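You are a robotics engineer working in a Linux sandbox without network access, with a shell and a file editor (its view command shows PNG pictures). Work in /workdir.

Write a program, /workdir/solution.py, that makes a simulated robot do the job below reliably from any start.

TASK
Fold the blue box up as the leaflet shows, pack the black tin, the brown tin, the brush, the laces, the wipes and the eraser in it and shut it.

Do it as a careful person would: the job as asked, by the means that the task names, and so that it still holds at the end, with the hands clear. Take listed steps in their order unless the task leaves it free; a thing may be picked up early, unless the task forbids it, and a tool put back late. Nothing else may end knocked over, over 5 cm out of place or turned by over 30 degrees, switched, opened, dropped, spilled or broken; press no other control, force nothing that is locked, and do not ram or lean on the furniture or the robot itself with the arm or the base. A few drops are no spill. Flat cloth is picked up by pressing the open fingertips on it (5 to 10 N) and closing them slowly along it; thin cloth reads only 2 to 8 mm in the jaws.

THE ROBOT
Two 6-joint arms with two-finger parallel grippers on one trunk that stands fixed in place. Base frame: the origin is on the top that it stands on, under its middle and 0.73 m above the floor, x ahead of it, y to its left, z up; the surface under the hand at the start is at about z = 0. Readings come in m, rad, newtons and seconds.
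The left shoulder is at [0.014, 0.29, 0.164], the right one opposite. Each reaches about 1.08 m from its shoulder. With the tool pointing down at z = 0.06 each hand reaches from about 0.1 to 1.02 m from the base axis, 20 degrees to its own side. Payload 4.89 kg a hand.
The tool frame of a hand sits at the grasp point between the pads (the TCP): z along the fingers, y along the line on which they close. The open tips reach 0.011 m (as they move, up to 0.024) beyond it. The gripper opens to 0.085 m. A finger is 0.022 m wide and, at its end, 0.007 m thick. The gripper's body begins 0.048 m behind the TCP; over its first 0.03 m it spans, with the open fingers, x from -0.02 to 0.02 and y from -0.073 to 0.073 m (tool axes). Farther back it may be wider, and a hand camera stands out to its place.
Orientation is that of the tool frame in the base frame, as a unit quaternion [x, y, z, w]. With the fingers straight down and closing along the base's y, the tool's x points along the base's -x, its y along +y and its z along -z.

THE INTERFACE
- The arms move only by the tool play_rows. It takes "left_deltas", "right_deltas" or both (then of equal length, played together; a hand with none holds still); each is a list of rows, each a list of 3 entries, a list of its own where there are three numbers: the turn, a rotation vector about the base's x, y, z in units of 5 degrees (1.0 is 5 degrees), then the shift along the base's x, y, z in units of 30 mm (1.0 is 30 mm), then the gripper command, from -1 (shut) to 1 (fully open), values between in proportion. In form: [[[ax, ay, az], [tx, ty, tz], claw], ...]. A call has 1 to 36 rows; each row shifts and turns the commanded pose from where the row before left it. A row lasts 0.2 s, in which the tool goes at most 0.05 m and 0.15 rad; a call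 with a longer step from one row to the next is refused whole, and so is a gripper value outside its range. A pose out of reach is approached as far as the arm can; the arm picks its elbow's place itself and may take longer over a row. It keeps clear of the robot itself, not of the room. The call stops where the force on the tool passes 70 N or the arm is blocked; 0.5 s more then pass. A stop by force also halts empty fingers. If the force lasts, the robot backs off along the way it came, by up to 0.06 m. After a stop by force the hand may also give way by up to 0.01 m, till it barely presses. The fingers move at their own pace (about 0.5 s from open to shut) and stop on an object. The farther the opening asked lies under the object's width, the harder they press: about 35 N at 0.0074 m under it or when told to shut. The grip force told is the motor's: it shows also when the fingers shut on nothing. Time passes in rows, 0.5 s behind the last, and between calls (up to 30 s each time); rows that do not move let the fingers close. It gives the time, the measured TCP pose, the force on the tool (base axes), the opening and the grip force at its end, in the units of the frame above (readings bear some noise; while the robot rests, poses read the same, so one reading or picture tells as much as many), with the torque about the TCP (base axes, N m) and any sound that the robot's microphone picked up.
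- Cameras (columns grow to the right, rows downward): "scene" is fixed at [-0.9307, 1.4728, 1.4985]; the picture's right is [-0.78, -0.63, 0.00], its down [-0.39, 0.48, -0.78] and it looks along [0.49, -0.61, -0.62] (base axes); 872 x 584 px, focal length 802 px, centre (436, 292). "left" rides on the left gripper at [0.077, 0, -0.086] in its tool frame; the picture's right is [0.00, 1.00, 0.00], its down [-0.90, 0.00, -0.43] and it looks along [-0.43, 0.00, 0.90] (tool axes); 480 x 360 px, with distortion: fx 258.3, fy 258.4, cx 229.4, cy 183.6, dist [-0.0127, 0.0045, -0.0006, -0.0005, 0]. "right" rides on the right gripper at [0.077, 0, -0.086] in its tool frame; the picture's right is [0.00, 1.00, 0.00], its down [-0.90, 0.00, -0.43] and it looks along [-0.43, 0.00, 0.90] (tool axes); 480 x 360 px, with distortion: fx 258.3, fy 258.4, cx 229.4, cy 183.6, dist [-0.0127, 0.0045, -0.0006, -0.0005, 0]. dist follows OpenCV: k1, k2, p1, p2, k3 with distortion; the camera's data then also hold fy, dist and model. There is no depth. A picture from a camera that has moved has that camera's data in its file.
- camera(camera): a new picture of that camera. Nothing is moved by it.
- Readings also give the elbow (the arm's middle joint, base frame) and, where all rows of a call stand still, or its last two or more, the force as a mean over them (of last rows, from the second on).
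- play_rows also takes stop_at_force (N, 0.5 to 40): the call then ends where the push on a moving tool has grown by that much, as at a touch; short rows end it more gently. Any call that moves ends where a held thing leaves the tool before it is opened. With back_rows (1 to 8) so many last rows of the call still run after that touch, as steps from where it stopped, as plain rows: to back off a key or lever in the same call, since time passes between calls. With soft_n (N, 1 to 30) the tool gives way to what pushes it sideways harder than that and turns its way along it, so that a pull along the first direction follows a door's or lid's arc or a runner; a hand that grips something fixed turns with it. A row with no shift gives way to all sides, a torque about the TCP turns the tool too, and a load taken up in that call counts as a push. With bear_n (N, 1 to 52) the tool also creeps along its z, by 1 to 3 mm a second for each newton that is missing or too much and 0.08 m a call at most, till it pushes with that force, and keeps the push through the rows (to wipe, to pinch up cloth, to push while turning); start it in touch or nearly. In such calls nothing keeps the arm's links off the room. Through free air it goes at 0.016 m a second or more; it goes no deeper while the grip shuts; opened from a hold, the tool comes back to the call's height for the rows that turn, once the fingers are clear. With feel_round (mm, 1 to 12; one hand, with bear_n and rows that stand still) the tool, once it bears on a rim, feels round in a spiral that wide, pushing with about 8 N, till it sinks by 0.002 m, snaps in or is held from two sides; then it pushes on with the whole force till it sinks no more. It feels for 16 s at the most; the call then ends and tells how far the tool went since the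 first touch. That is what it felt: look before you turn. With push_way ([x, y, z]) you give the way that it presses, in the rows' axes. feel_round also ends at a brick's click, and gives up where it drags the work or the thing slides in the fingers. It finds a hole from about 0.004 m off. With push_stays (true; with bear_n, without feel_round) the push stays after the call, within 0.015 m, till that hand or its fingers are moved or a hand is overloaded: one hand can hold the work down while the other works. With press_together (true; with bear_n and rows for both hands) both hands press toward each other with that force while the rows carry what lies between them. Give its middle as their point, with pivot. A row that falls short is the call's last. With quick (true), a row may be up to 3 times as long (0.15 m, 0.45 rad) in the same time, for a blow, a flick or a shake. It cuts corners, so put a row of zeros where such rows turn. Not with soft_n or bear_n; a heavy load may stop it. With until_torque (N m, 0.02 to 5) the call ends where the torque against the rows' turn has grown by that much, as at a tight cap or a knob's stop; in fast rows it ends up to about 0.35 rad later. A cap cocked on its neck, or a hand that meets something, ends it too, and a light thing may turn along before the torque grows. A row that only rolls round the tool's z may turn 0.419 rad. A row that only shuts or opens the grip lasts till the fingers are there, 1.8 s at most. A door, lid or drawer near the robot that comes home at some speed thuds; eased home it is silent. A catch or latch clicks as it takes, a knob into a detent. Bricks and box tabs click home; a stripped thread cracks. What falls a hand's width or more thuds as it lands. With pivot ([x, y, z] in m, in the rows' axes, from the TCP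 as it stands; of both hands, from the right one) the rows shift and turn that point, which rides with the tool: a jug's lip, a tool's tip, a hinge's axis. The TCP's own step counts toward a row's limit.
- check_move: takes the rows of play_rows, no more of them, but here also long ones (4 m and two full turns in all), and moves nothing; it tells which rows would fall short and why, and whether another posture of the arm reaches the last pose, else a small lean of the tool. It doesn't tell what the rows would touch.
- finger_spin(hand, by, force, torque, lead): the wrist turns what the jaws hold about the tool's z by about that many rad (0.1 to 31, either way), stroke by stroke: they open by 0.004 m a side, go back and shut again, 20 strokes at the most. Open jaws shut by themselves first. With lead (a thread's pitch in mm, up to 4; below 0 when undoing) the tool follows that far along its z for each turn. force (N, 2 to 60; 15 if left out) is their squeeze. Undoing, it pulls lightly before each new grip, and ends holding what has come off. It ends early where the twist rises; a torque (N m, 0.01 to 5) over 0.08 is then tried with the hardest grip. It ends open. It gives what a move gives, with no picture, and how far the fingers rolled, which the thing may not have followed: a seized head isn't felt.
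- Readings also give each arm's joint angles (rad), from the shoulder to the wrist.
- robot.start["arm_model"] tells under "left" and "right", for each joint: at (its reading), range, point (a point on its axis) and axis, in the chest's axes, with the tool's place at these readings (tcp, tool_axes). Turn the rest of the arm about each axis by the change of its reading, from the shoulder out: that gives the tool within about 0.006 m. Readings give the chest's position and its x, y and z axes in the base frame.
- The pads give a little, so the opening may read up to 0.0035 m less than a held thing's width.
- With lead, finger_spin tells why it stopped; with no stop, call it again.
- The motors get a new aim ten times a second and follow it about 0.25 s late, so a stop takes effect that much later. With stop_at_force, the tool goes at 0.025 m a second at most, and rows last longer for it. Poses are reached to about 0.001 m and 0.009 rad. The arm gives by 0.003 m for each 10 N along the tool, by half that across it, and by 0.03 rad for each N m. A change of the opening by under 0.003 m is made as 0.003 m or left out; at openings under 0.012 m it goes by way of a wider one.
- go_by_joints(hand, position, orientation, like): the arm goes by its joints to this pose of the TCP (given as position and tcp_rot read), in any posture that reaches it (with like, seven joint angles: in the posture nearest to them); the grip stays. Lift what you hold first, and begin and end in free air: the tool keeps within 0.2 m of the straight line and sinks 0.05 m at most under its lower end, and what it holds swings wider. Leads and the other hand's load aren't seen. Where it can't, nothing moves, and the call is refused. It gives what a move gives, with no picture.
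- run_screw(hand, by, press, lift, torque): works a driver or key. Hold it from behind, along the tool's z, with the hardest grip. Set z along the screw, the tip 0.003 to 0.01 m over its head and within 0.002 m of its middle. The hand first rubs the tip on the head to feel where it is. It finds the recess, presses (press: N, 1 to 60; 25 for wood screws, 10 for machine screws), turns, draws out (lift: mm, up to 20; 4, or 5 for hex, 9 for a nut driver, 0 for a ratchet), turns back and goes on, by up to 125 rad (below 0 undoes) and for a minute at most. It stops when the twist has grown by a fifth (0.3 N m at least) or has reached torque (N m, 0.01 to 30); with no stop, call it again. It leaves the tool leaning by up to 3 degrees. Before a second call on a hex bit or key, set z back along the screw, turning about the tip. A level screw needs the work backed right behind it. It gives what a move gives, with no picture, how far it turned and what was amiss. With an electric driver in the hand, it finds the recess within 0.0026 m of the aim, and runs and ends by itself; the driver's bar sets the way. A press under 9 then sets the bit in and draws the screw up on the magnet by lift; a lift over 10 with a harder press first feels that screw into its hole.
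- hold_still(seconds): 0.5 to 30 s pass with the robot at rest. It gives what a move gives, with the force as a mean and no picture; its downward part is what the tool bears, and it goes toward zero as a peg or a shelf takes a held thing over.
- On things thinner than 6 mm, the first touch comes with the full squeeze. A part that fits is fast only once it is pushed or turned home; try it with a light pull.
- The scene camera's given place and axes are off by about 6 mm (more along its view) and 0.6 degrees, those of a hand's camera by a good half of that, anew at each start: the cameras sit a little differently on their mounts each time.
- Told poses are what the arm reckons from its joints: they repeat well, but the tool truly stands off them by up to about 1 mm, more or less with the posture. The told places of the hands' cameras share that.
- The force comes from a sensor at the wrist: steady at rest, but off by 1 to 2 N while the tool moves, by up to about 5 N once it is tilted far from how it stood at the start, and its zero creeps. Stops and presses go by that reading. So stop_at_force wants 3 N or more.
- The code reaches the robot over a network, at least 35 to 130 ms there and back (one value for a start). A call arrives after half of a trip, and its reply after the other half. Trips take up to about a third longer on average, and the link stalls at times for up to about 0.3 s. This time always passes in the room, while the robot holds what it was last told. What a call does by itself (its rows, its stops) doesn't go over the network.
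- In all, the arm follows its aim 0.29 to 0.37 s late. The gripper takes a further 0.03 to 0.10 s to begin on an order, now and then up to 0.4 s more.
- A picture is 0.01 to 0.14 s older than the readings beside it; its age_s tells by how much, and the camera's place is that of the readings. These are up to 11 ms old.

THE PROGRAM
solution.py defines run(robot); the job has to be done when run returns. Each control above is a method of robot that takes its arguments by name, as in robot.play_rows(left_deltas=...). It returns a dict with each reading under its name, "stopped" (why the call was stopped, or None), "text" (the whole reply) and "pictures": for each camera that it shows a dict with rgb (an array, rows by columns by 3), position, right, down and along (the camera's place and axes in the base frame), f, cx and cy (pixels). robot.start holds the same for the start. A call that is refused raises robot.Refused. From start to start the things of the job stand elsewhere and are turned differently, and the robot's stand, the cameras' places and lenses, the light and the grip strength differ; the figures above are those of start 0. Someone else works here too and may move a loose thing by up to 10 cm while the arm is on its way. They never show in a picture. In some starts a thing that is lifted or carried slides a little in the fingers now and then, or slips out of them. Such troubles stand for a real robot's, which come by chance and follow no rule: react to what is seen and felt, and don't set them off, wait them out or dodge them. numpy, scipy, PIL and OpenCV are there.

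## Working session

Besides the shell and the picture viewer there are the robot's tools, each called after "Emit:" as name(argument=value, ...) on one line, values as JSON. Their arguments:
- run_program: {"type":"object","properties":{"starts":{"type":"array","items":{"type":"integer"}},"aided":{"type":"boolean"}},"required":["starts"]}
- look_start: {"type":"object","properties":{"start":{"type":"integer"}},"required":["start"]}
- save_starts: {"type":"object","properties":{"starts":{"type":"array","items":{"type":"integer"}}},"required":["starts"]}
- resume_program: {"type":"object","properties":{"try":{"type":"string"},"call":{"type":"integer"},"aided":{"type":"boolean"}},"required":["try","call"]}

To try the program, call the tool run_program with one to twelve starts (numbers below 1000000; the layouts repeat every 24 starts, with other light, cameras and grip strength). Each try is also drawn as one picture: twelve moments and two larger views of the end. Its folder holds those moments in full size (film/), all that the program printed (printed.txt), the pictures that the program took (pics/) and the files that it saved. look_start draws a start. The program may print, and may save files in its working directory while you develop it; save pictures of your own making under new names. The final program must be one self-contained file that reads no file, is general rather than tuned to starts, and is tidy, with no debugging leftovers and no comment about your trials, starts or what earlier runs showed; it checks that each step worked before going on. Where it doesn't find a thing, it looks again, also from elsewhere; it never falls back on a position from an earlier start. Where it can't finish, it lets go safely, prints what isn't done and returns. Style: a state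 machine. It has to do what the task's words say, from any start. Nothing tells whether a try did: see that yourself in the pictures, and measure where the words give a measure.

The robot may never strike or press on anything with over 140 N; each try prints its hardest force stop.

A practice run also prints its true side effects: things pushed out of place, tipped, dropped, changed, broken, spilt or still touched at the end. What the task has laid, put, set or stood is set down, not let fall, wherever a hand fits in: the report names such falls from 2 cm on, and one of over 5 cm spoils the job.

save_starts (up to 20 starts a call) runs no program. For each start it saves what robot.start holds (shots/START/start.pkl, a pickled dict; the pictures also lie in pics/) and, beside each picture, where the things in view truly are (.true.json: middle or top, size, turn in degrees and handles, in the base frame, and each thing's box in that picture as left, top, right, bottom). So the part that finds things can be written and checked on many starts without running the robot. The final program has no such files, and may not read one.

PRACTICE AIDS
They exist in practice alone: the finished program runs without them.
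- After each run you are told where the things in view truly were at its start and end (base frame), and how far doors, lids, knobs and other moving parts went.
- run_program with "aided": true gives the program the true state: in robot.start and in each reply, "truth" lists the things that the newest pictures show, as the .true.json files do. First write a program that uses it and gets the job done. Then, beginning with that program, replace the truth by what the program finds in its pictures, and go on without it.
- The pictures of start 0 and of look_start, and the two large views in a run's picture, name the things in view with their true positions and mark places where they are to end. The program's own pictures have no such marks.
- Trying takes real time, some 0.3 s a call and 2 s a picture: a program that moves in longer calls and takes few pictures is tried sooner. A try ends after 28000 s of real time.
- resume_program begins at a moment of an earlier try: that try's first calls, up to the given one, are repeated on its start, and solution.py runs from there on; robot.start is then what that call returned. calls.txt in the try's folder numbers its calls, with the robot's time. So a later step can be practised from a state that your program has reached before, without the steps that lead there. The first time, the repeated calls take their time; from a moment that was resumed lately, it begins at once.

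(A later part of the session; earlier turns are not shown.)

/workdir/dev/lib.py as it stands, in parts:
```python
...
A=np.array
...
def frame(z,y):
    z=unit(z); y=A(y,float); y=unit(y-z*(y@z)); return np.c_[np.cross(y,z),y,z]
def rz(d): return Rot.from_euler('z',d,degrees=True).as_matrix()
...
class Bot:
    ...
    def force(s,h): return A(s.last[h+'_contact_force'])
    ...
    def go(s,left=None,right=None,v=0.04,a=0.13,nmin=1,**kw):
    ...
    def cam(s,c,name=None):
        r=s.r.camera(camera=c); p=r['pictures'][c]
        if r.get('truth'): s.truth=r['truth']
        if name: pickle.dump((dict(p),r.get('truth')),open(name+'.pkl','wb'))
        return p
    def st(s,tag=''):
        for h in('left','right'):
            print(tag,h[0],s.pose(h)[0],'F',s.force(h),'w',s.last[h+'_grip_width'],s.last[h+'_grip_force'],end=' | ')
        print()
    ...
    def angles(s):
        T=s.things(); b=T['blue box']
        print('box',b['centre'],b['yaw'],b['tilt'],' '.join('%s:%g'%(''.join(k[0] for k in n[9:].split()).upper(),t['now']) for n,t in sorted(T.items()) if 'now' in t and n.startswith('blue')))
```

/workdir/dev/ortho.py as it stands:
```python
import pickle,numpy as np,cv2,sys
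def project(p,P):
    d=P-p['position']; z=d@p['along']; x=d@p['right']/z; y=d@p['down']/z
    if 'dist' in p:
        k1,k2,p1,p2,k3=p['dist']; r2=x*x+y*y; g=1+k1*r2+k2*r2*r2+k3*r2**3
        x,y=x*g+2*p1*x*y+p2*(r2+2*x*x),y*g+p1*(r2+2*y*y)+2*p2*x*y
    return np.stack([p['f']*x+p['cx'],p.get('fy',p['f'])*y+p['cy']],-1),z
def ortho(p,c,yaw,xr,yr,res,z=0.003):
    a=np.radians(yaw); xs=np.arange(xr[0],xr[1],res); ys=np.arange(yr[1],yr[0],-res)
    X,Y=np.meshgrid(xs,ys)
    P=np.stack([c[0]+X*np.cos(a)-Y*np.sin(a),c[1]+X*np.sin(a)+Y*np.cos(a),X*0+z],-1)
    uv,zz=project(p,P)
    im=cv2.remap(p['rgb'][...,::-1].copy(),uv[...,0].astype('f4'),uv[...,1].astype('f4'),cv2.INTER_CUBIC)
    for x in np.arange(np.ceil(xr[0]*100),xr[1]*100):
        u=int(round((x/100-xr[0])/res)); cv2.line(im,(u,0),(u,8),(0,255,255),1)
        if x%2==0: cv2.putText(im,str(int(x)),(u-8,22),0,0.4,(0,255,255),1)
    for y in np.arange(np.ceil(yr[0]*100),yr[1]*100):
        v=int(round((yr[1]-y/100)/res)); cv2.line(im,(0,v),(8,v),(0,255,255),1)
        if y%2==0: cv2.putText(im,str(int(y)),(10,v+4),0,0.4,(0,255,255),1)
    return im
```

View /tmp/a.jpg

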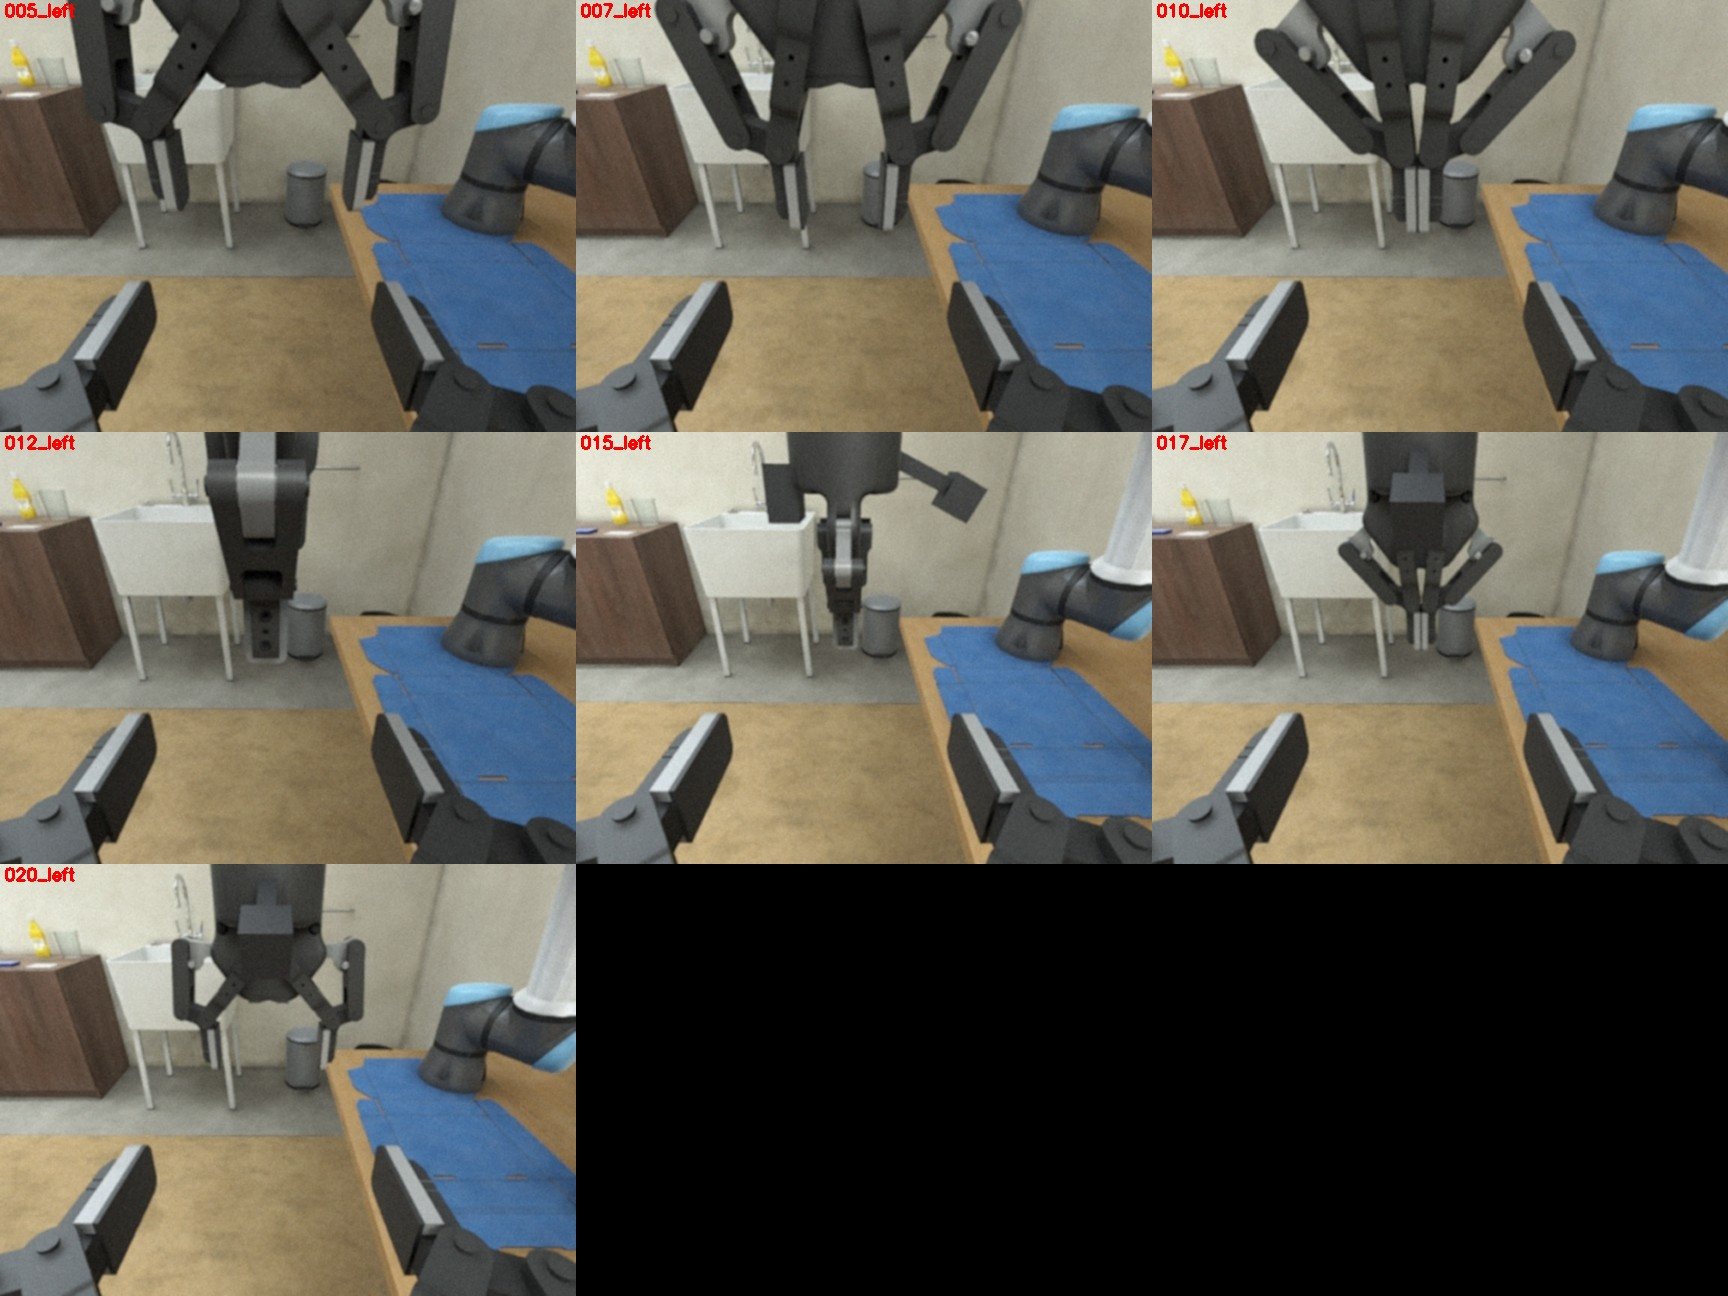

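```bash
cd /workdir/dev; cat > /tmp/g.py <<'E'
import sys; sys.path.insert(0,'/workdir/dev')
from ortho import *
R='../runs/007_start21/'
L=lambda n:pickle.load(open(R+n+'.pkl','rb'))[0]
def side(p,y,res=0.0004,xr=(-0.11,0.11),zr=(-0.04,0.17)):
    xs=np.arange(xr[0],xr[1],res); zs=np.arange(zr[1],zr[0],-res); X,Z=np.meshgrid(xs,zs)
    P=np.stack([0.5007-X,X*0+y,0.2693+Z],-1); uv,_=project(p,P)
    im=cv2.remap(p['rgb'][...,::-1].copy(),uv[...,0].astype('f4'),uv[...,1].astype('f4'),cv2.INTER_CUBIC)
    im=np.clip((im/255.)**0.6*255,0,255).astype('u1')
    for x in np.arange(np.ceil(xr[0]*100),xr[1]*100):
        u=int(round((x/100-xr[0])/res)); cv2.line(im,(u,0),(u,6),(0,0,255),1)
        if x%2==0: cv2.putText(im,str(int(x)),(u-8,20),0,0.4,(0,0,255),1)
        for z in np.arange(np.ceil(zr[0]*100),zr[1]*100):
            v=int(round((zr[1]-z/100)/res)); cv2.circle(im,(u,v),1,(0,0,255),-1)
            if z%2==0 and x==np.ceil(xr[0]*100): cv2.putText(im,str(int(z)),(3,v+4),0,0.4,(0,0,255),1)
    return im
a=np.hstack([side(L('f85'),0.011),side(L('f40'),0.011),side(L('f0'),0.011)])
b=np.hstack([side(L('h2'),0.011),side(L('h0'),0.0),side(L('g0'),0.012)])
cv2.imwrite('/tmp/a.jpg',np.vstack([a,b]))
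E
python3 /tmp/g.py
```

```text
(no output)
```

View /tmp/a.jpg

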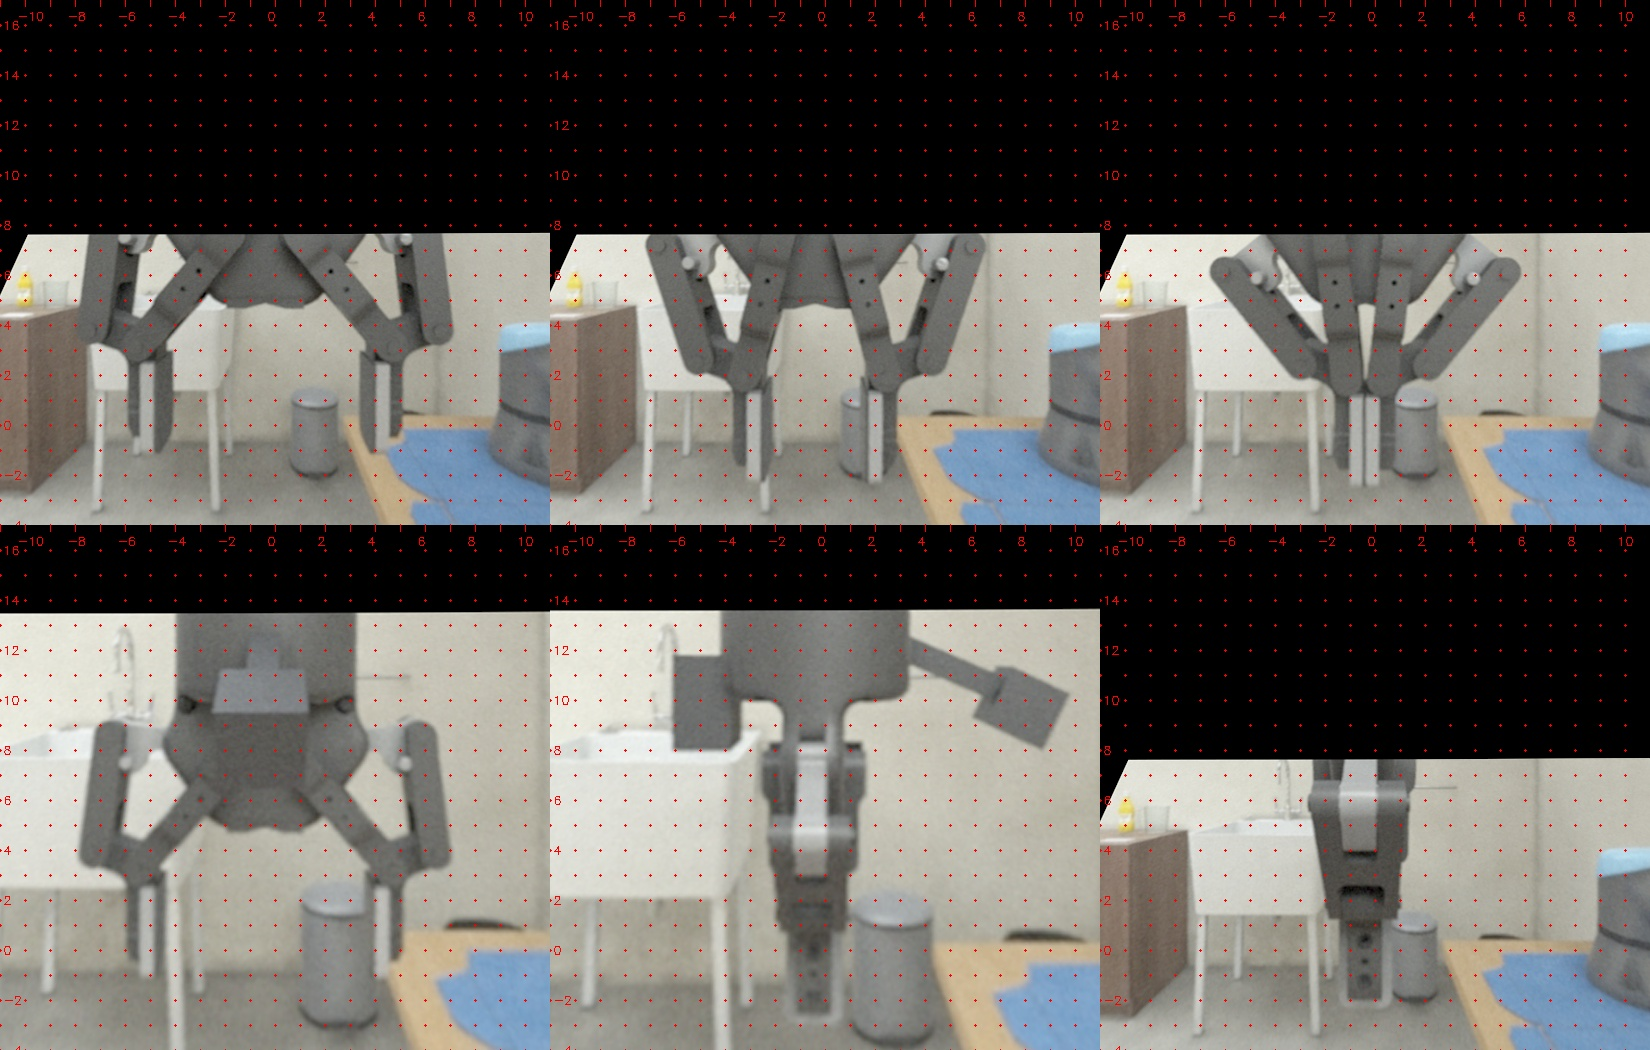

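```bash
cd /workdir && cat >> dev/lib.py <<'E'
def tip(w): return float(np.interp(w,[0,0.01,0.02,0.03,0.04,0.05,0.06,0.07,0.078,0.085],[0.0239,0.0242,0.0241,0.0236,0.0226,0.0211,0.019,0.0163,0.0137,0.011]))
E
cat > dev/e5.py <<'E'
def run(robot):
    b=Bot(robot)
    c=A([0.233,-0.122,0]); B=rz(-172.3)
    P=lambda x,y,z: c+B@A([x,y,z])
    out=-B[:,0]; up=A([0,0,1.]); H=P(-0.1065,0,0); L=0.0535
    def pose(pi,th,w):
        t=np.radians(th); y=out*np.cos(t)+up*np.sin(t); z=out*np.sin(t)-up*np.cos(t)
        return (pi+y*w/2-z*tip(w),frame(z,-y),w)
    d=0.024
    pi=H-out*d+up*0.003
    b.go(left=([0.45,0.35,0.3],None,0),right=pose(pi+up*0.15,-2,0.083))
    b.go(right=pose(pi+up*0.01,-2,0.083))
    b.go(right=pose(pi-up*0.002,-2,0.083),v=0.003); b.st('down')
    b.go(right=pose(pi-up*0.002,-2,0.075),nmin=3); b.st('pinch')
    for a in (5,10,20,30,40,50,60):
        r=np.radians(a); v=A([d+L*np.cos(r),L*np.sin(r)-0.003])
        b.go(right=pose(pi-up*0.002,np.degrees(np.arctan2(v[1],v[0])),np.hypot(*v)-0.003),v=0.005,a=0.05,nmin=2); b.st('a%d'%a)
        if a in(10,30,60): b.cam('scene'); b.angles()
    p,R=b.cmd['right']
    b.go(right=(p+up*0.01-R[:,1]*0.008,None,0.085),nmin=3)
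    b.go(right=(p+up*0.08,None,0.085),nmin=3);b.cam('scene'); b.angles()
    robot.hold_still(seconds=10); b.cam('scene'); b.angles()
E
cat dev/lib.py dev/e5.py > solution.py
```

```text
(no output)
```

Emit:
run_program(starts=[1], aided=true)

```text
start 1: the program ran to its end; ended at 31 s after 19 calls; force stops 0; side effects: none; picture: runs/008_start1/film.png
truly, at the start (base frame, m): blue box middle [0.233, -0.122, 0.002], turned -172.0 degrees; black tin middle [0.279, 0.171, 0.011], turned -30.0 degrees; blue box inside top [0.233, -0.124, 0.003], turned -172.0 degrees; brown tin middle [0.19, 0.247, 0.011], turned 170.0 degrees; brush middle [0.269, 0.328, 0.012], turned 156.0 degrees; laces middle [0.019, 0.128, 0.009], turned 82.0 degrees; wipes middle [0.153, 0.163, 0.01], turned -164.0 degrees; eraser middle [0.381, 0.14, 0.009], turned -50.0 degrees; blue box left front ear middle [0.349, 0.007, 0.002], turned to -0.0 degrees (shut 90.0, open 0.0); blue box left side middle [0.365, -0.104, 0.002], turned to 0.0 degrees (shut 90.0, open 0.0); blue box left back ear middle [0.38, -0.216, 0.002], turned to 0.0 degrees (shut 90.0, open 0.0); blue box front wall middle [0.218, -0.01, 0.002], turned to -0.0 degrees (shut 90.0, open 0.0); blue box wall top middle [0.214, 0.02, 0.002], turned to -0.0 degrees (shut 90.0, open 0.0); blue box inner wall middle [0.21, 0.049, 0.002], turned to -0.0 degrees (shut 90.0, open 0.0); blue box back wall middle [0.248, -0.234, 0.002], turned to -0.0 degrees (shut 90.0, open 0.0)
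truly, at the end (base frame, m): blue box middle [0.228, -0.123, 0.002], turned -172.0 degrees; black tin middle [0.279, 0.171, 0.011], turned -30.0 degrees; blue box inside top [0.228, -0.125, 0.003], turned -172.0 degrees; brown tin middle [0.19, 0.247, 0.011], turned 170.0 degrees; brush middle [0.269, 0.328, 0.012], turned 156.0 degrees; laces middle [0.019, 0.128, 0.009], turned 82.0 degrees; eraser middle [0.381, 0.14, 0.009], turned -50.0 degrees; blue box left side middle [0.36, -0.105, 0.002], turned to 1.1 degrees (shut 90.0, open 0.0); blue box left front ear middle [0.344, 0.006, 0.002], turned to 0.0 degrees (shut 90.0, open 0.0); blue box left back ear middle [0.375, -0.217, 0.002], turned to 0.0 degrees (shut 90.0, open 0.0); blue box front wall middle [0.212, -0.011, 0.002], turned to 0.0 degrees (shut 90.0, open 0.0); blue box back wall middle [0.244, -0.236, 0.002], turned to 0.0 degrees (shut 90.0, open 0.0); blue box wall top middle [0.208, 0.018, 0.002], turned to -0.0 degrees (shut 90.0, open 0.0); blue box inner wall middle [0.204, 0.047, 0.002], turned to -0.0 degrees (shut 90.0, open 0.0); blue box left lid wing middle [0.38, -0.329, 0.002], turned to 0.1 degrees (shut 90.0, open 0.0); blue box right side middle [0.096, -0.142, 0.002], turned to 0.0 degrees (shut 90.0, open 0.0)
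truly, parts that move: blue box left front ear turns from 90 (shut) to 0 (open) degrees: -0 at the start, -0 to -0 on the way, 0 at the end; blue box left side turns from 90 (shut) to 0 (open) degrees: 0 at the start, 0 to 3 on the way, 1.1 at the end; blue box left back ear turns from 90 (shut) to 0 (open) degrees: 0 at the start, 0 to 0 on the way, 0 at the end; blue box front wall turns from 90 (shut) to 0 (open) degrees: -0 at the start, -0 to -0 on the way, 0 at the end; blue box wall top turns from 90 (shut) to 0 (open) degrees: -0 at the start, -0 to -0 on the way, -0 at the end; blue box inner wall turns from 90 (shut) to 0 (open) degrees: -0 at the start, -0 to -0 on the way, -0 at the end; blue box back wall turns from 90 (shut) to 0 (open) degrees: -0 at the start, -0 to -0 on the way, 0 at the end; blue box left lid wing turns from 90 (shut) to 0 (open) degrees: 0 at the start, 0 to 0.1 on the way, 0.1 at the end
down l [0.4497 0.3503 0.3002] F [-0.2  0.1  0.5] w 0.0 21.5 | down r [ 0.3556 -0.1049  0.0124] F [-0.3 -1.2  3.7] w 0.0851 0.5 | 
pinch l [0.4497 0.3503 0.3002] F [-0.1  0.1  0.5] w 0.0 22.1 | pinch r [ 0.3529 -0.1055  0.0157] F [ 1.6 -0.3  4.9] w 0.0762 2.8 | 
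STOP stopped in row 2 (right hand): the held thing left the tool; the commanded pose is now the measured one
a5 l [0.4498 0.3502 0.3002] F [-0.2  0.1  0.5] w 0.0 22.1 | a5 r [ 0.3512 -0.1057  0.0185] F [0.9 0.1 2.3] w 0.074 0.9 | 
a10 l [0.4497 0.3503 0.3001] F [-0.2  0.1  0.3] w 0.0 21.6 | a10 r [ 0.3499 -0.1058  0.0205] F [-1.5 -1.8  5.1] w 0.0744 2.6 | 
box [0.23, -0.123, 0.002] -172.0 0 BW:0 FW:0 IW:-0 LBE:0 LFE:0 LLW:0 LS:1.1 L:-0 WT:-0
a20 l [0.4497 0.3502 0.3002] F [-0.2  0.1  0.3] w 0.0 22.2 | a20 r [ 0.3476 -0.1065  0.0253] F [-1.2 -1.3  5.2] w 0.0744 2.2 | 
a30 l [0.4498 0.3502 0.3002] F [-0.2  0.1  0.5] w 0.0 22.2 | a30 r [ 0.3431 -0.1069  0.0294] F [-2.5 -0.3  4.9] w 0.0725 1.8 | 
box [0.231, -0.123, 0.002] -172.0 0 BW:0 FW:0 IW:-0 LBE:0 LFE:0 LLW:0 LS:1.1 RS:0 WT:-0
a40 l [0.4497 0.3502 0.3002] F [-0.2  0.   0.7] w 0.0 21.6 | a40 r [ 0.3381 -0.1074  0.0318] F [-1.  -1.   2.4] w 0.0699 0.3 | 
a50 l [0.4498 0.3502 0.3002] F [-0.1  0.3  0.5] w 0.0 21.6 | a50 r [ 0.3328 -0.108   0.0339] F [-0.4 -0.6  1.2] w 0.0681 0.0 | 
a60 l [0.4497 0.3503 0.3002] F [-0.1  0.3  0.4] w 0.0 21.5 | a60 r [ 0.3265 -0.1089  0.0357] F [-1.1  0.3  2.9] w 0.0648 0.1 | 
box [0.233, -0.122, 0.002] -172.0 0 BW:0 FW:0 IW:-0 LBE:0 LFE:0 LLW:0 LS:1.1 RS:0 WT:-0
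box [0.228, -0.123, 0.002] -172.0 0 BW:0 FW:0 IW:-0 LBE:0 LFE:0 LLW:0.1 LS:1.1 RS:0 WT:-0
box [0.228, -0.123, 0.002] -172.0 0 BW:0 FW:0 IW:-0 LBE:0 LFE:0 LLW:0.1 LS:1.1 RS:0 WT:-0
```

```bash
cd /workdir && cat > dev/e6.py <<'E'
def run(robot):
    b=Bot(robot)
    c=A([0.233,-0.122,0]); B=rz(-172.3)
    P=lambda x,y,z: c+B@A([x,y,z])
    loc=lambda h: B.T@(b.pose(h)[0]-c)
    out=-B[:,0]; up=A([0,0,1.]); H=P(-0.1065,0,0); L=0.0535
    def pose(po,th,w=0.085):   # outer pad's inner tip corner
        t=np.radians(th); y=out*np.cos(t)+up*np.sin(t); z=out*np.sin(t)-up*np.cos(t)
        return (po-y*w/2-z*tip(w),frame(z,-y),w)
    RL=frame(B@A([-0.3,0.3,-1]),B@A([0,-1,0]))
    b.go(left=([0.45,0.35,0.3],None,0),right=pose(H+out*0.06+up*0.15,-5))
    b.go(left=(P(0.05,-0.03,0.12),RL,0.0))
    b.go(left=(P(0.05,-0.03,0.035),RL,0.0),right=pose(H+out*0.06+up*0.01,-5))
    b.go(left=(P(0.05,-0.03,0.020),RL,0.0),right=pose(H+out*0.06+up*0.0008,-5),v=0.004)
    def st(t): print(t,'l',loc('left'),B.T@b.force('left'),'r',loc('right'),B.T@b.force('right'),b.last['right_grip_width'])
    st('down')
    for x in (0.055,0.053,0.052,0.051):
        b.go(right=pose(H+out*x+up*0.0008,-5),nmin=2); st('x%.3f'%x)
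    for a in (2,4,6,10,15,20,30,40,50,60):
        r=np.radians(a)
        b.go(right=pose(H+out*0.051*np.cos(r)+up*(0.0008+0.051*np.sin(r)),-5),v=0.003,nmin=2); st('a%d'%a)
        if a in(10,30,60): b.cam('left'); b.angles()
    b.go(right=pose(H+out*0.06+up*0.07,-5));b.cam('left'); b.angles()
    robot.hold_still(seconds=10); b.cam('left'); b.angles()
E
cat dev/lib.py dev/e6.py > solution.py
```

```text
(no output)
```

Emit:
run_program(starts=[1], aided=true)

```text
start 1: the program ran to its end; ended at 38 s after 25 calls; force stops 0; side effects: kit box is still touched; picture: runs/009_start1/film.png
truly, at the start (base frame, m): blue box middle [0.233, -0.122, 0.002], turned -172.0 degrees; black tin middle [0.279, 0.171, 0.011], turned -30.0 degrees; blue box inside top [0.233, -0.124, 0.003], turned -172.0 degrees; brown tin middle [0.19, 0.247, 0.011], turned 170.0 degrees; brush middle [0.269, 0.328, 0.012], turned 156.0 degrees; laces middle [0.019, 0.128, 0.009], turned 82.0 degrees; wipes middle [0.153, 0.163, 0.01], turned -164.0 degrees; eraser middle [0.381, 0.14, 0.009], turned -50.0 degrees; blue box left front ear middle [0.349, 0.007, 0.002], turned to -0.0 degrees (shut 90.0, open 0.0); blue box left side middle [0.365, -0.104, 0.002], turned to 0.0 degrees (shut 90.0, open 0.0); blue box left back ear middle [0.38, -0.216, 0.002], turned to 0.0 degrees (shut 90.0, open 0.0); blue box front wall middle [0.218, -0.01, 0.002], turned to -0.0 degrees (shut 90.0, open 0.0); blue box wall top middle [0.214, 0.02, 0.002], turned to -0.0 degrees (shut 90.0, open 0.0); blue box inner wall middle [0.21, 0.049, 0.002], turned to -0.0 degrees (shut 90.0, open 0.0); blue box back wall middle [0.248, -0.234, 0.002], turned to -0.0 degrees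 (shut 90.0, open 0.0)
truly, at the end (base frame, m): blue box middle [0.233, -0.122, 0.002], turned -172.0 degrees; black tin middle [0.279, 0.171, 0.011], turned -30.0 degrees; blue box inside top [0.233, -0.124, 0.003], turned -172.0 degrees; brown tin middle [0.19, 0.247, 0.011], turned 170.0 degrees; brush middle [0.269, 0.328, 0.012], turned 156.0 degrees; laces middle [0.019, 0.128, 0.009], turned 82.0 degrees; wipes middle [0.153, 0.163, 0.01], turned -164.0 degrees; eraser middle [0.381, 0.14, 0.009], turned -50.0 degrees; blue box left side middle [0.365, -0.104, 0.002], turned to 0.0 degrees (shut 90.0, open 0.0); blue box right side middle [0.101, -0.14, 0.002], turned to 0.0 degrees (shut 90.0, open 0.0); blue box front wall middle [0.218, -0.01, 0.002], turned to 0.0 degrees (shut 90.0, open 0.0); blue box right front ear middle [0.086, -0.029, 0.002], turned to 0.0 degrees (shut 90.0, open 0.0); blue box wall top middle [0.214, 0.02, 0.002], turned to -0.0 degrees (shut 90.0, open 0.0); blue box left front ear middle [0.349, 0.007, 0.002], turned to -0.0 degrees (shut 90.0, open 0.0); blue box left back ear middle [0.38, -0.216, 0.002], turned to 0.0 degrees (shut 90.0, open 0.0); blue box back wall middle [0.248, -0.234, 0.002], turned to 0.0 degrees (shut 90.0, open 0.0)
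truly, parts that move: blue box left front ear turns from 90 (shut) to 0 (open) degrees: -0 at the start, -0 to -0 on the way, -0 at the end; blue box left side turns from 90 (shut) to 0 (open) degrees: 0 at the start, 0 to 6.5 on the way, 0 at the end; blue box left back ear turns from 90 (shut) to 0 (open) degrees: 0 at the start, 0 to 0 on the way, 0 at the end; blue box front wall turns from 90 (shut) to 0 (open) degrees: -0 at the start, -0 to -0 on the way, 0 at the end; blue box wall top turns from 90 (shut) to 0 (open) degrees: -0 at the start, -0 to -0 on the way, -0 at the end; blue box inner wall turns from 90 (shut) to 0 (open) degrees: -0 at the start, -0 to -0 on the way, -0 at the end; blue box back wall turns from 90 (shut) to 0 (open) degrees: -0 at the start, -0 to -0 on the way, 0 at the end; blue box left lid wing turns from 90 (shut) to 0 (open) degrees: 0 at the start, 0 to 0 on the way, 0 at the end
down l [ 0.0506 -0.0295  0.0275] [ 1.7648 -3.3668 23.3   ] r [-0.125  -0.0001  0.015 ] [0.0804 0.5946 0.6   ] 0.0851
x0.055 l [ 0.0506 -0.0295  0.0275] [ 1.6389 -3.5516 23.2   ] r [-0.1206 -0.0006  0.015 ] [0.0536 0.3964 0.2   ] 0.0851
x0.053 l [ 0.0506 -0.0295  0.0275] [ 1.5532 -3.4391 23.4   ] r [-0.1185 -0.0002  0.0155] [0.2116 0.0723 0.1   ] 0.0851
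x0.052 l [ 0.0506 -0.0295  0.0275] [ 1.6791 -3.2543 23.3   ] r [-0.1177  0.0001  0.0154] [-1.8346  1.3581  0.3   ] 0.0851
x0.051 l [ 0.0506 -0.0295  0.0275] [ 1.7916 -3.1686 23.4   ] r [-0.1176  0.0001  0.0157] [-4.2531  1.3823  0.2   ] 0.0851
a2 l [ 0.0506 -0.0295  0.0275] [ 1.7916 -3.1686 23.4   ] r [-0.1172 -0.0003  0.0167] [-4.4379  1.5082 -0.1   ] 0.0851
a4 l [ 0.0507 -0.0295  0.0275] [ 1.7648 -3.3668 23.2   ] r [-0.1171 -0.      0.0188] [-5.2656  0.611  -0.5   ] 0.0851
a6 l [ 0.0507 -0.0295  0.0275] [ 2.0032 -3.0963 23.5   ] r [-0.1167 -0.0002  0.0209] [-5.0861  1.1922 -1.1   ] 0.0851
a10 l [ 0.0507 -0.0295  0.0275] [ 2.1291 -2.9115 23.2   ] r [-0.1152 -0.0004  0.0239] [0.8143 0.7981 0.    ] 0.0851
box [0.233, -0.122, 0.002] -172.0 0 BW:0 FW:0 LBE:0 LFE:-0 LS:0 RFE:0 RS:0 WT:-0
a15 l [ 0.0507 -0.0295  0.0275] [ 1.8452 -2.7722 23.2   ] r [-0.1149 -0.0001  0.0288] [0.7071 0.0053 0.4   ] 0.0851
a20 l [ 0.0507 -0.0295  0.0275] [ 2.1291 -2.9115 23.3   ] r [-0.1132 -0.0001  0.0331] [0.6348 0.2169 0.2   ] 0.0851
a30 l [ 0.0507 -0.0295  0.0275] [ 2.0434 -2.799  23.3   ] r [-0.1095 -0.      0.0411] [0.6429 1.0231 0.4   ] 0.0851
box [0.233, -0.122, 0.002] -172.0 0 BW:0 FW:0 LBE:0 LFE:-0 LS:0 RFE:0 RS:0 WT:-0
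a40 l [ 0.0507 -0.0294  0.0275] [ 2.0166 -2.9972 23.4   ] r [-0.1042 -0.0001  0.0478] [0.4045 0.7526 0.    ] 0.0851
a50 l [ 0.0507 -0.0294  0.0275] [ 2.03   -2.8981 23.3   ] r [-0.0978  0.0003  0.0548] [ 0.2973 -0.0402  0.3   ] 0.0851
a60 l [ 0.0507 -0.0294  0.0275] [ 1.8452 -2.7722 23.2   ] r [-0.0901 -0.0002  0.0592] [ 0.7339  0.2035 -0.1   ] 0.0851
box [0.233, -0.122, 0.002] -172.0 0 BW:0 FW:0 LBE:0 LFE:-0 LS:0 RFE:0 RS:0 WT:-0
box [0.233, -0.122, 0.002] -172.0 0 BW:0 FW:0 LBE:0 LFE:-0 LS:0 RFE:0 RS:0 WT:-0
box [0.233, -0.122, 0.002] -172.0 0 BW:0 FW:0 LBE:0 LFE:-0 LS:0 RFE:0 RS:0 WT:-0
```

```bash
cd /workdir; head -12 runs/009_start1/printed.txt | cut -c1-200
```

```text
down l [ 0.0506 -0.0295  0.0275] [ 1.7648 -3.3668 23.3   ] r [-0.125  -0.0001  0.015 ] [0.0804 0.5946 0.6   ] 0.0851
x0.055 l [ 0.0506 -0.0295  0.0275] [ 1.6389 -3.5516 23.2   ] r [-0.1206 -0.0006  0.015 ] [0.0536 0.3964 0.2   ] 0.0851
x0.053 l [ 0.0506 -0.0295  0.0275] [ 1.5532 -3.4391 23.4   ] r [-0.1185 -0.0002  0.0155] [0.2116 0.0723 0.1   ] 0.0851
x0.052 l [ 0.0506 -0.0295  0.0275] [ 1.6791 -3.2543 23.3   ] r [-0.1177  0.0001  0.0154] [-1.8346  1.3581  0.3   ] 0.0851
x0.051 l [ 0.0506 -0.0295  0.0275] [ 1.7916 -3.1686 23.4   ] r [-0.1176  0.0001  0.0157] [-4.2531  1.3823  0.2   ] 0.0851
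a2 l [ 0.0506 -0.0295  0.0275] [ 1.7916 -3.1686 23.4   ] r [-0.1172 -0.0003  0.0167] [-4.4379  1.5082 -0.1   ] 0.0851
a4 l [ 0.0507 -0.0295  0.0275] [ 1.7648 -3.3668 23.2   ] r [-0.1171 -0.      0.0188] [-5.2656  0.611  -0.5   ] 0.0851
a6 l [ 0.0507 -0.0295  0.0275] [ 2.0032 -3.0963 23.5   ] r [-0.1167 -0.0002  0.0209] [-5.0861  1.1922 -1.1   ] 0.0851
a10 l [ 0.0507 -0.0295  0.0275] [ 2.1291 -2.9115 23.2   ] r [-0.1152 -0.0004  0.0239] [0.8143 0.7981 0.    ] 0.0851
box [0.233, -0.122, 0.002] -172.0 0 BW:0 FW:0 LBE:0 LFE:-0 LS:0 RFE:0 RS:0 WT:-0
a15 l [ 0.0507 -0.0295  0.0275] [ 1.8452 -2.7722 23.2   ] r [-0.1149 -0.0001  0.0288] [0.7071 0.0053 0.4   ] 0.0851
a20 l [ 0.0507 -0.0295  0.0275] [ 2.1291 -2.9115 23.3   ] r [-0.1132 -0.0001  0.0331] [0.6348 0.2169 0.2   ] 0.0851
```

```bash
cd /workdir && cat > dev/e7.py <<'E'
def run(robot):
    b=Bot(robot); b.w['left']=0
    c=A([0.233,-0.122,0]); B=rz(-172.3)
    P=lambda x,y,z: c+B@A([x,y,z])
    loc=lambda h: B.T@(b.pose(h)[0]-c)
    out=-B[:,0]; up=A([0,0,1.]); H=P(-0.1065,0,0); L=0.0535
    def pose(po,th,w=0.085):   # outer pad's inner tip corner
        t=np.radians(th); y=out*np.cos(t)+up*np.sin(t); z=out*np.sin(t)-up*np.cos(t)
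        return (po-y*w/2-z*tip(w),frame(z,-y),w)
    def st(t):
        p,R=b.pose('right'); q=p-R[:,1]*0.0425+R[:,2]*0.011-H; f=b.force('right')-f0
        a=np.arctan2(q[2],q@out); er=out*np.cos(a)+up*np.sin(a); et=-out*np.sin(a)+up*np.cos(a)
        print(t,'tip %.4f %.4f ang %.1f r %.4f Fr %.1f Ft %.1f'%(q@out,q[2],np.degrees(a),np.hypot(q@out,q[2]),f@er,f@et),'Lz %.1f'%b.force('left')[2])
    f0=b.force('right'); st('down')
    b.go(right=pose(H+out*0.056+up*0.0002,-5),nmin=2); st('x')
    r0=0.049
    for x in (0.052,r0):
        b.go(right=pose(H+out*x+up*0.0002,-5),nmin=2); st('x%.3f'%x)
    for a in (4,8,12,16,20,30,40,50,60):
        r=np.radians(a)
        b.go(right=pose(H+out*r0*np.cos(r)+up*(0.0002+r0*np.sin(r)),-5),v=0.004,nmin=1); st('a%d'%a)
        if a in(30,60): b.cam('left'); b.angles()
    b.go(right=pose(H+out*0.06+up*0.07,-5));b.cam('left'); b.angles()
    robot.hold_still(seconds=10); b.cam('left'); b.angles()
E
cat dev/lib.py dev/e7.py > solution.py; head -6 runs/009_start1/calls.txt
```

```text
1 3.5 s play_rows
2 7.0 s play_rows
3 8.4 s play_rows
4 9.9 s play_rows
5 11.0 s play_rows
6 12.1 s play_rows
```

Emit:
resume_program(try="009_start1", call=4, aided=true)

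```text
start 1: the program ran to its end; ended at 35 s after 18 calls; force stops 0; side effects: kit box is still touched; picture: runs/010_start1/film.png
truly, at the start (base frame, m): blue box middle [0.233, -0.122, 0.002], turned -172.0 degrees; black tin middle [0.279, 0.171, 0.011], turned -30.0 degrees; blue box inside top [0.233, -0.124, 0.003], turned -172.0 degrees; brown tin middle [0.19, 0.247, 0.011], turned 170.0 degrees; brush middle [0.269, 0.328, 0.012], turned 156.0 degrees; laces middle [0.019, 0.128, 0.009], turned 82.0 degrees; wipes middle [0.153, 0.163, 0.01], turned -164.0 degrees; eraser middle [0.381, 0.14, 0.009], turned -50.0 degrees; blue box left front ear middle [0.349, 0.007, 0.002], turned to -0.0 degrees (shut 90.0, open 0.0); blue box left side middle [0.365, -0.104, 0.002], turned to 0.0 degrees (shut 90.0, open 0.0); blue box left back ear middle [0.38, -0.216, 0.002], turned to 0.0 degrees (shut 90.0, open 0.0); blue box front wall middle [0.218, -0.01, 0.002], turned to -0.0 degrees (shut 90.0, open 0.0); blue box wall top middle [0.214, 0.02, 0.002], turned to -0.0 degrees (shut 90.0, open 0.0); blue box inner wall middle [0.21, 0.049, 0.002], turned to -0.0 degrees (shut 90.0, open 0.0); blue box back wall middle [0.248, -0.234, 0.002], turned to -0.0 degrees (shut 90.0, open 0.0)
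truly, at the end (base frame, m): blue box middle [0.232, -0.123, 0.002], turned -172.0 degrees; black tin middle [0.279, 0.171, 0.011], turned -30.0 degrees; blue box inside top [0.233, -0.124, 0.003], turned -172.0 degrees; brown tin middle [0.19, 0.247, 0.011], turned 170.0 degrees; brush middle [0.269, 0.328, 0.012], turned 156.0 degrees; laces middle [0.019, 0.128, 0.009], turned 82.0 degrees; wipes middle [0.153, 0.163, 0.01], turned -164.0 degrees; eraser middle [0.381, 0.14, 0.009], turned -50.0 degrees; blue box left side middle [0.364, -0.105, 0.002], turned to 0.1 degrees (shut 90.0, open 0.0); blue box right side middle [0.1, -0.14, 0.002], turned to 0.0 degrees (shut 90.0, open 0.0); blue box front wall middle [0.217, -0.01, 0.002], turned to 0.0 degrees (shut 90.0, open 0.0); blue box right front ear middle [0.086, -0.028, 0.002], turned to 0.0 degrees (shut 90.0, open 0.0); blue box wall top middle [0.214, 0.019, 0.002], turned to -0.0 degrees (shut 90.0, open 0.0); blue box left front ear middle [0.349, 0.007, 0.002], turned to -0.0 degrees (shut 90.0, open 0.0); blue box left back ear middle [0.379, -0.217, 0.002], turned to 0.0 degrees (shut 90.0, open 0.0); blue box back wall middle [0.247, -0.235, 0.002], turned to 0.0 degrees (shut 90.0, open 0.0)
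truly, parts that move: blue box left front ear turns from 90 (shut) to 0 (open) degrees: -0 at the start, -0 to -0 on the way, -0 at the end; blue box left side turns from 90 (shut) to 0 (open) degrees: 0 at the start, 0 to 10.7 on the way, 0.1 at the end; blue box left back ear turns from 90 (shut) to 0 (open) degrees: 0 at the start, 0 to 0 on the way, 0 at the end; blue box front wall turns from 90 (shut) to 0 (open) degrees: -0 at the start, -0 to -0 on the way, 0 at the end; blue box wall top turns from 90 (shut) to 0 (open) degrees: -0 at the start, -0 to -0 on the way, -0 at the end; blue box inner wall turns from 90 (shut) to 0 (open) degrees: -0 at the start, -0 to -0 on the way, -0 at the end; blue box back wall turns from 90 (shut) to 0 (open) degrees: -0 at the start, -0 to -0 on the way, 0 at the end; blue box left lid wing turns from 90 (shut) to 0 (open) degrees: 0 at the start, 0 to 0 on the way, 0 at the end
down tip 0.0599 0.0004 ang 0.4 r 0.0599 Fr 0.0 Ft 0.0 Lz 23.3
x tip 0.0566 0.0005 ang 0.5 r 0.0566 Fr 0.3 Ft 0.3 Lz 23.3
x0.052 tip 0.0528 0.0006 ang 0.7 r 0.0528 Fr -0.0 Ft -0.1 Lz 23.3
x0.049 tip 0.0520 0.0015 ang 1.7 r 0.0520 Fr 6.8 Ft 0.0 Lz 23.3
a4 tip 0.0518 0.0046 ang 5.1 r 0.0520 Fr 7.4 Ft -2.3 Lz 23.3
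a8 tip 0.0513 0.0072 ang 8.0 r 0.0518 Fr 7.0 Ft -2.7 Lz 23.4
a12 tip 0.0507 0.0107 ang 11.9 r 0.0518 Fr 7.9 Ft -3.5 Lz 23.3
a16 tip 0.0476 0.0137 ang 16.1 r 0.0495 Fr -0.9 Ft -0.4 Lz 23.2
a20 tip 0.0460 0.0167 ang 20.0 r 0.0490 Fr -0.1 Ft -0.4 Lz 23.3
a30 tip 0.0428 0.0251 ang 30.4 r 0.0497 Fr -0.6 Ft -0.7 Lz 23.0
box [0.232, -0.122, 0.002] -172.0 0 BW:0 FW:0 LBE:0 LFE:-0 LS:0.1 RFE:0 RS:0 WT:-0
a40 tip 0.0376 0.0320 ang 40.4 r 0.0494 Fr 0.3 Ft -0.4 Lz 23.1
a50 tip 0.0317 0.0383 ang 50.4 r 0.0497 Fr -0.8 Ft 0.0 Lz 23.4
a60 tip 0.0249 0.0426 ang 59.7 r 0.0494 Fr -0.1 Ft 0.2 Lz 23.0
box [0.232, -0.122, 0.002] -172.0 0 BW:0 FW:0 LBE:0 LFE:-0 LS:0.1 RFE:0 RS:0 WT:-0
box [0.232, -0.122, 0.002] -172.0 0 BW:0 FW:0 LBE:0 LFE:-0 LS:0.1 RFE:0 RS:0 WT:-0
box [0.232, -0.123, 0.002] -172.0 0 BW:0 FW:0 LBE:0 LFE:-0 LS:0.1 RFE:0 RS:0 WT:-0
```

```bash
cd /workdir && cat > dev/e8.py <<'E'
def run(robot):
    b=Bot(robot); b.w['left']=0
    c=A([0.233,-0.122,0]); B=rz(-172.3)
    P=lambda x,y,z: c+B@A([x,y,z])
    loc=lambda h: B.T@(b.pose(h)[0]-c)
    out=-B[:,0]; up=A([0,0,1.]); H=P(-0.1065,0,0); L=0.0535
    def pose(po,th,w=0.085):   # outer pad's inner tip corner
        t=np.radians(th); y=out*np.cos(t)+up*np.sin(t); z=out*np.sin(t)-up*np.cos(t)
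        return (po-y*w/2-z*tip(w),frame(z,-y),w)
    def st(t):
        p,R=b.pose('right'); q=p-R[:,1]*0.0425+R[:,2]*0.011-H; f=b.force('right')-f0
        a=np.arctan2(q[2],q@out); er=out*np.cos(a)+up*np.sin(a); et=-out*np.sin(a)+up*np.cos(a)
        print(t,'tip %.4f %.4f ang %.1f r %.4f Fr %.1f Ft %.1f th %.1f'%(q@out,q[2],np.degrees(a),np.hypot(q@out,q[2]),f@er,f@et,np.degrees(np.arcsin(R[:,2]@out))),'L',B.T@b.force('left'))
    f0=b.force('right'); st('down')
    b.go(left=(b.cmd['left'][0]-up*0.004,None,None),right=pose(H+out*0.056-up*0.0005,-5),nmin=2); st('x')
    r0=0.044
    for x,z in ((0.052,-0.0005),(0.048,-0.0015),(r0,-0.0025)):
        b.go(right=pose(H+out*x+up*z,-5),nmin=2); st('x%.3f'%x)
    for a in (5,10,15,20,25,30,40,50,60):
        r=np.radians(a)
        b.go(right=pose(H+out*r0*np.cos(r)+up*(-0.0025+r0*np.sin(r)),-5+min(a,20)),v=0.004,a=0.1,nmin=1); st('a%d'%a)
        if a in(30,60): b.cam('left'); b.angles()
    b.go(right=pose(H+out*0.06+up*0.07,-5));b.cam('left'); b.angles()
    robot.hold_still(seconds=10); b.cam('left'); b.angles()
    # friction of the tip on the card
    b.go(right=pose(H-out*0.02+up*0.07,0,0))
    b.go(right=pose(H-out*0.02-up*0.000,0,0),v=0.01)
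    for k in range(3):
        b.go(right=pose(H-out*(0.02-0.01*(k+1))-up*0.000,0,0),v=0.005); print(B.T@(b.force('right')-f0))
    b.go(left=(b.cmd['left'][0]+up*0.05,None,None))
    for k in range(2):
        b.go(right=pose(H+out*(0.01-0.01*(k+1))-up*0.000,0,0),v=0.005); print(B.T@(b.force('right')-f0))
E
cat dev/lib.py dev/e8.py > solution.py
```

```text
(no output)
```

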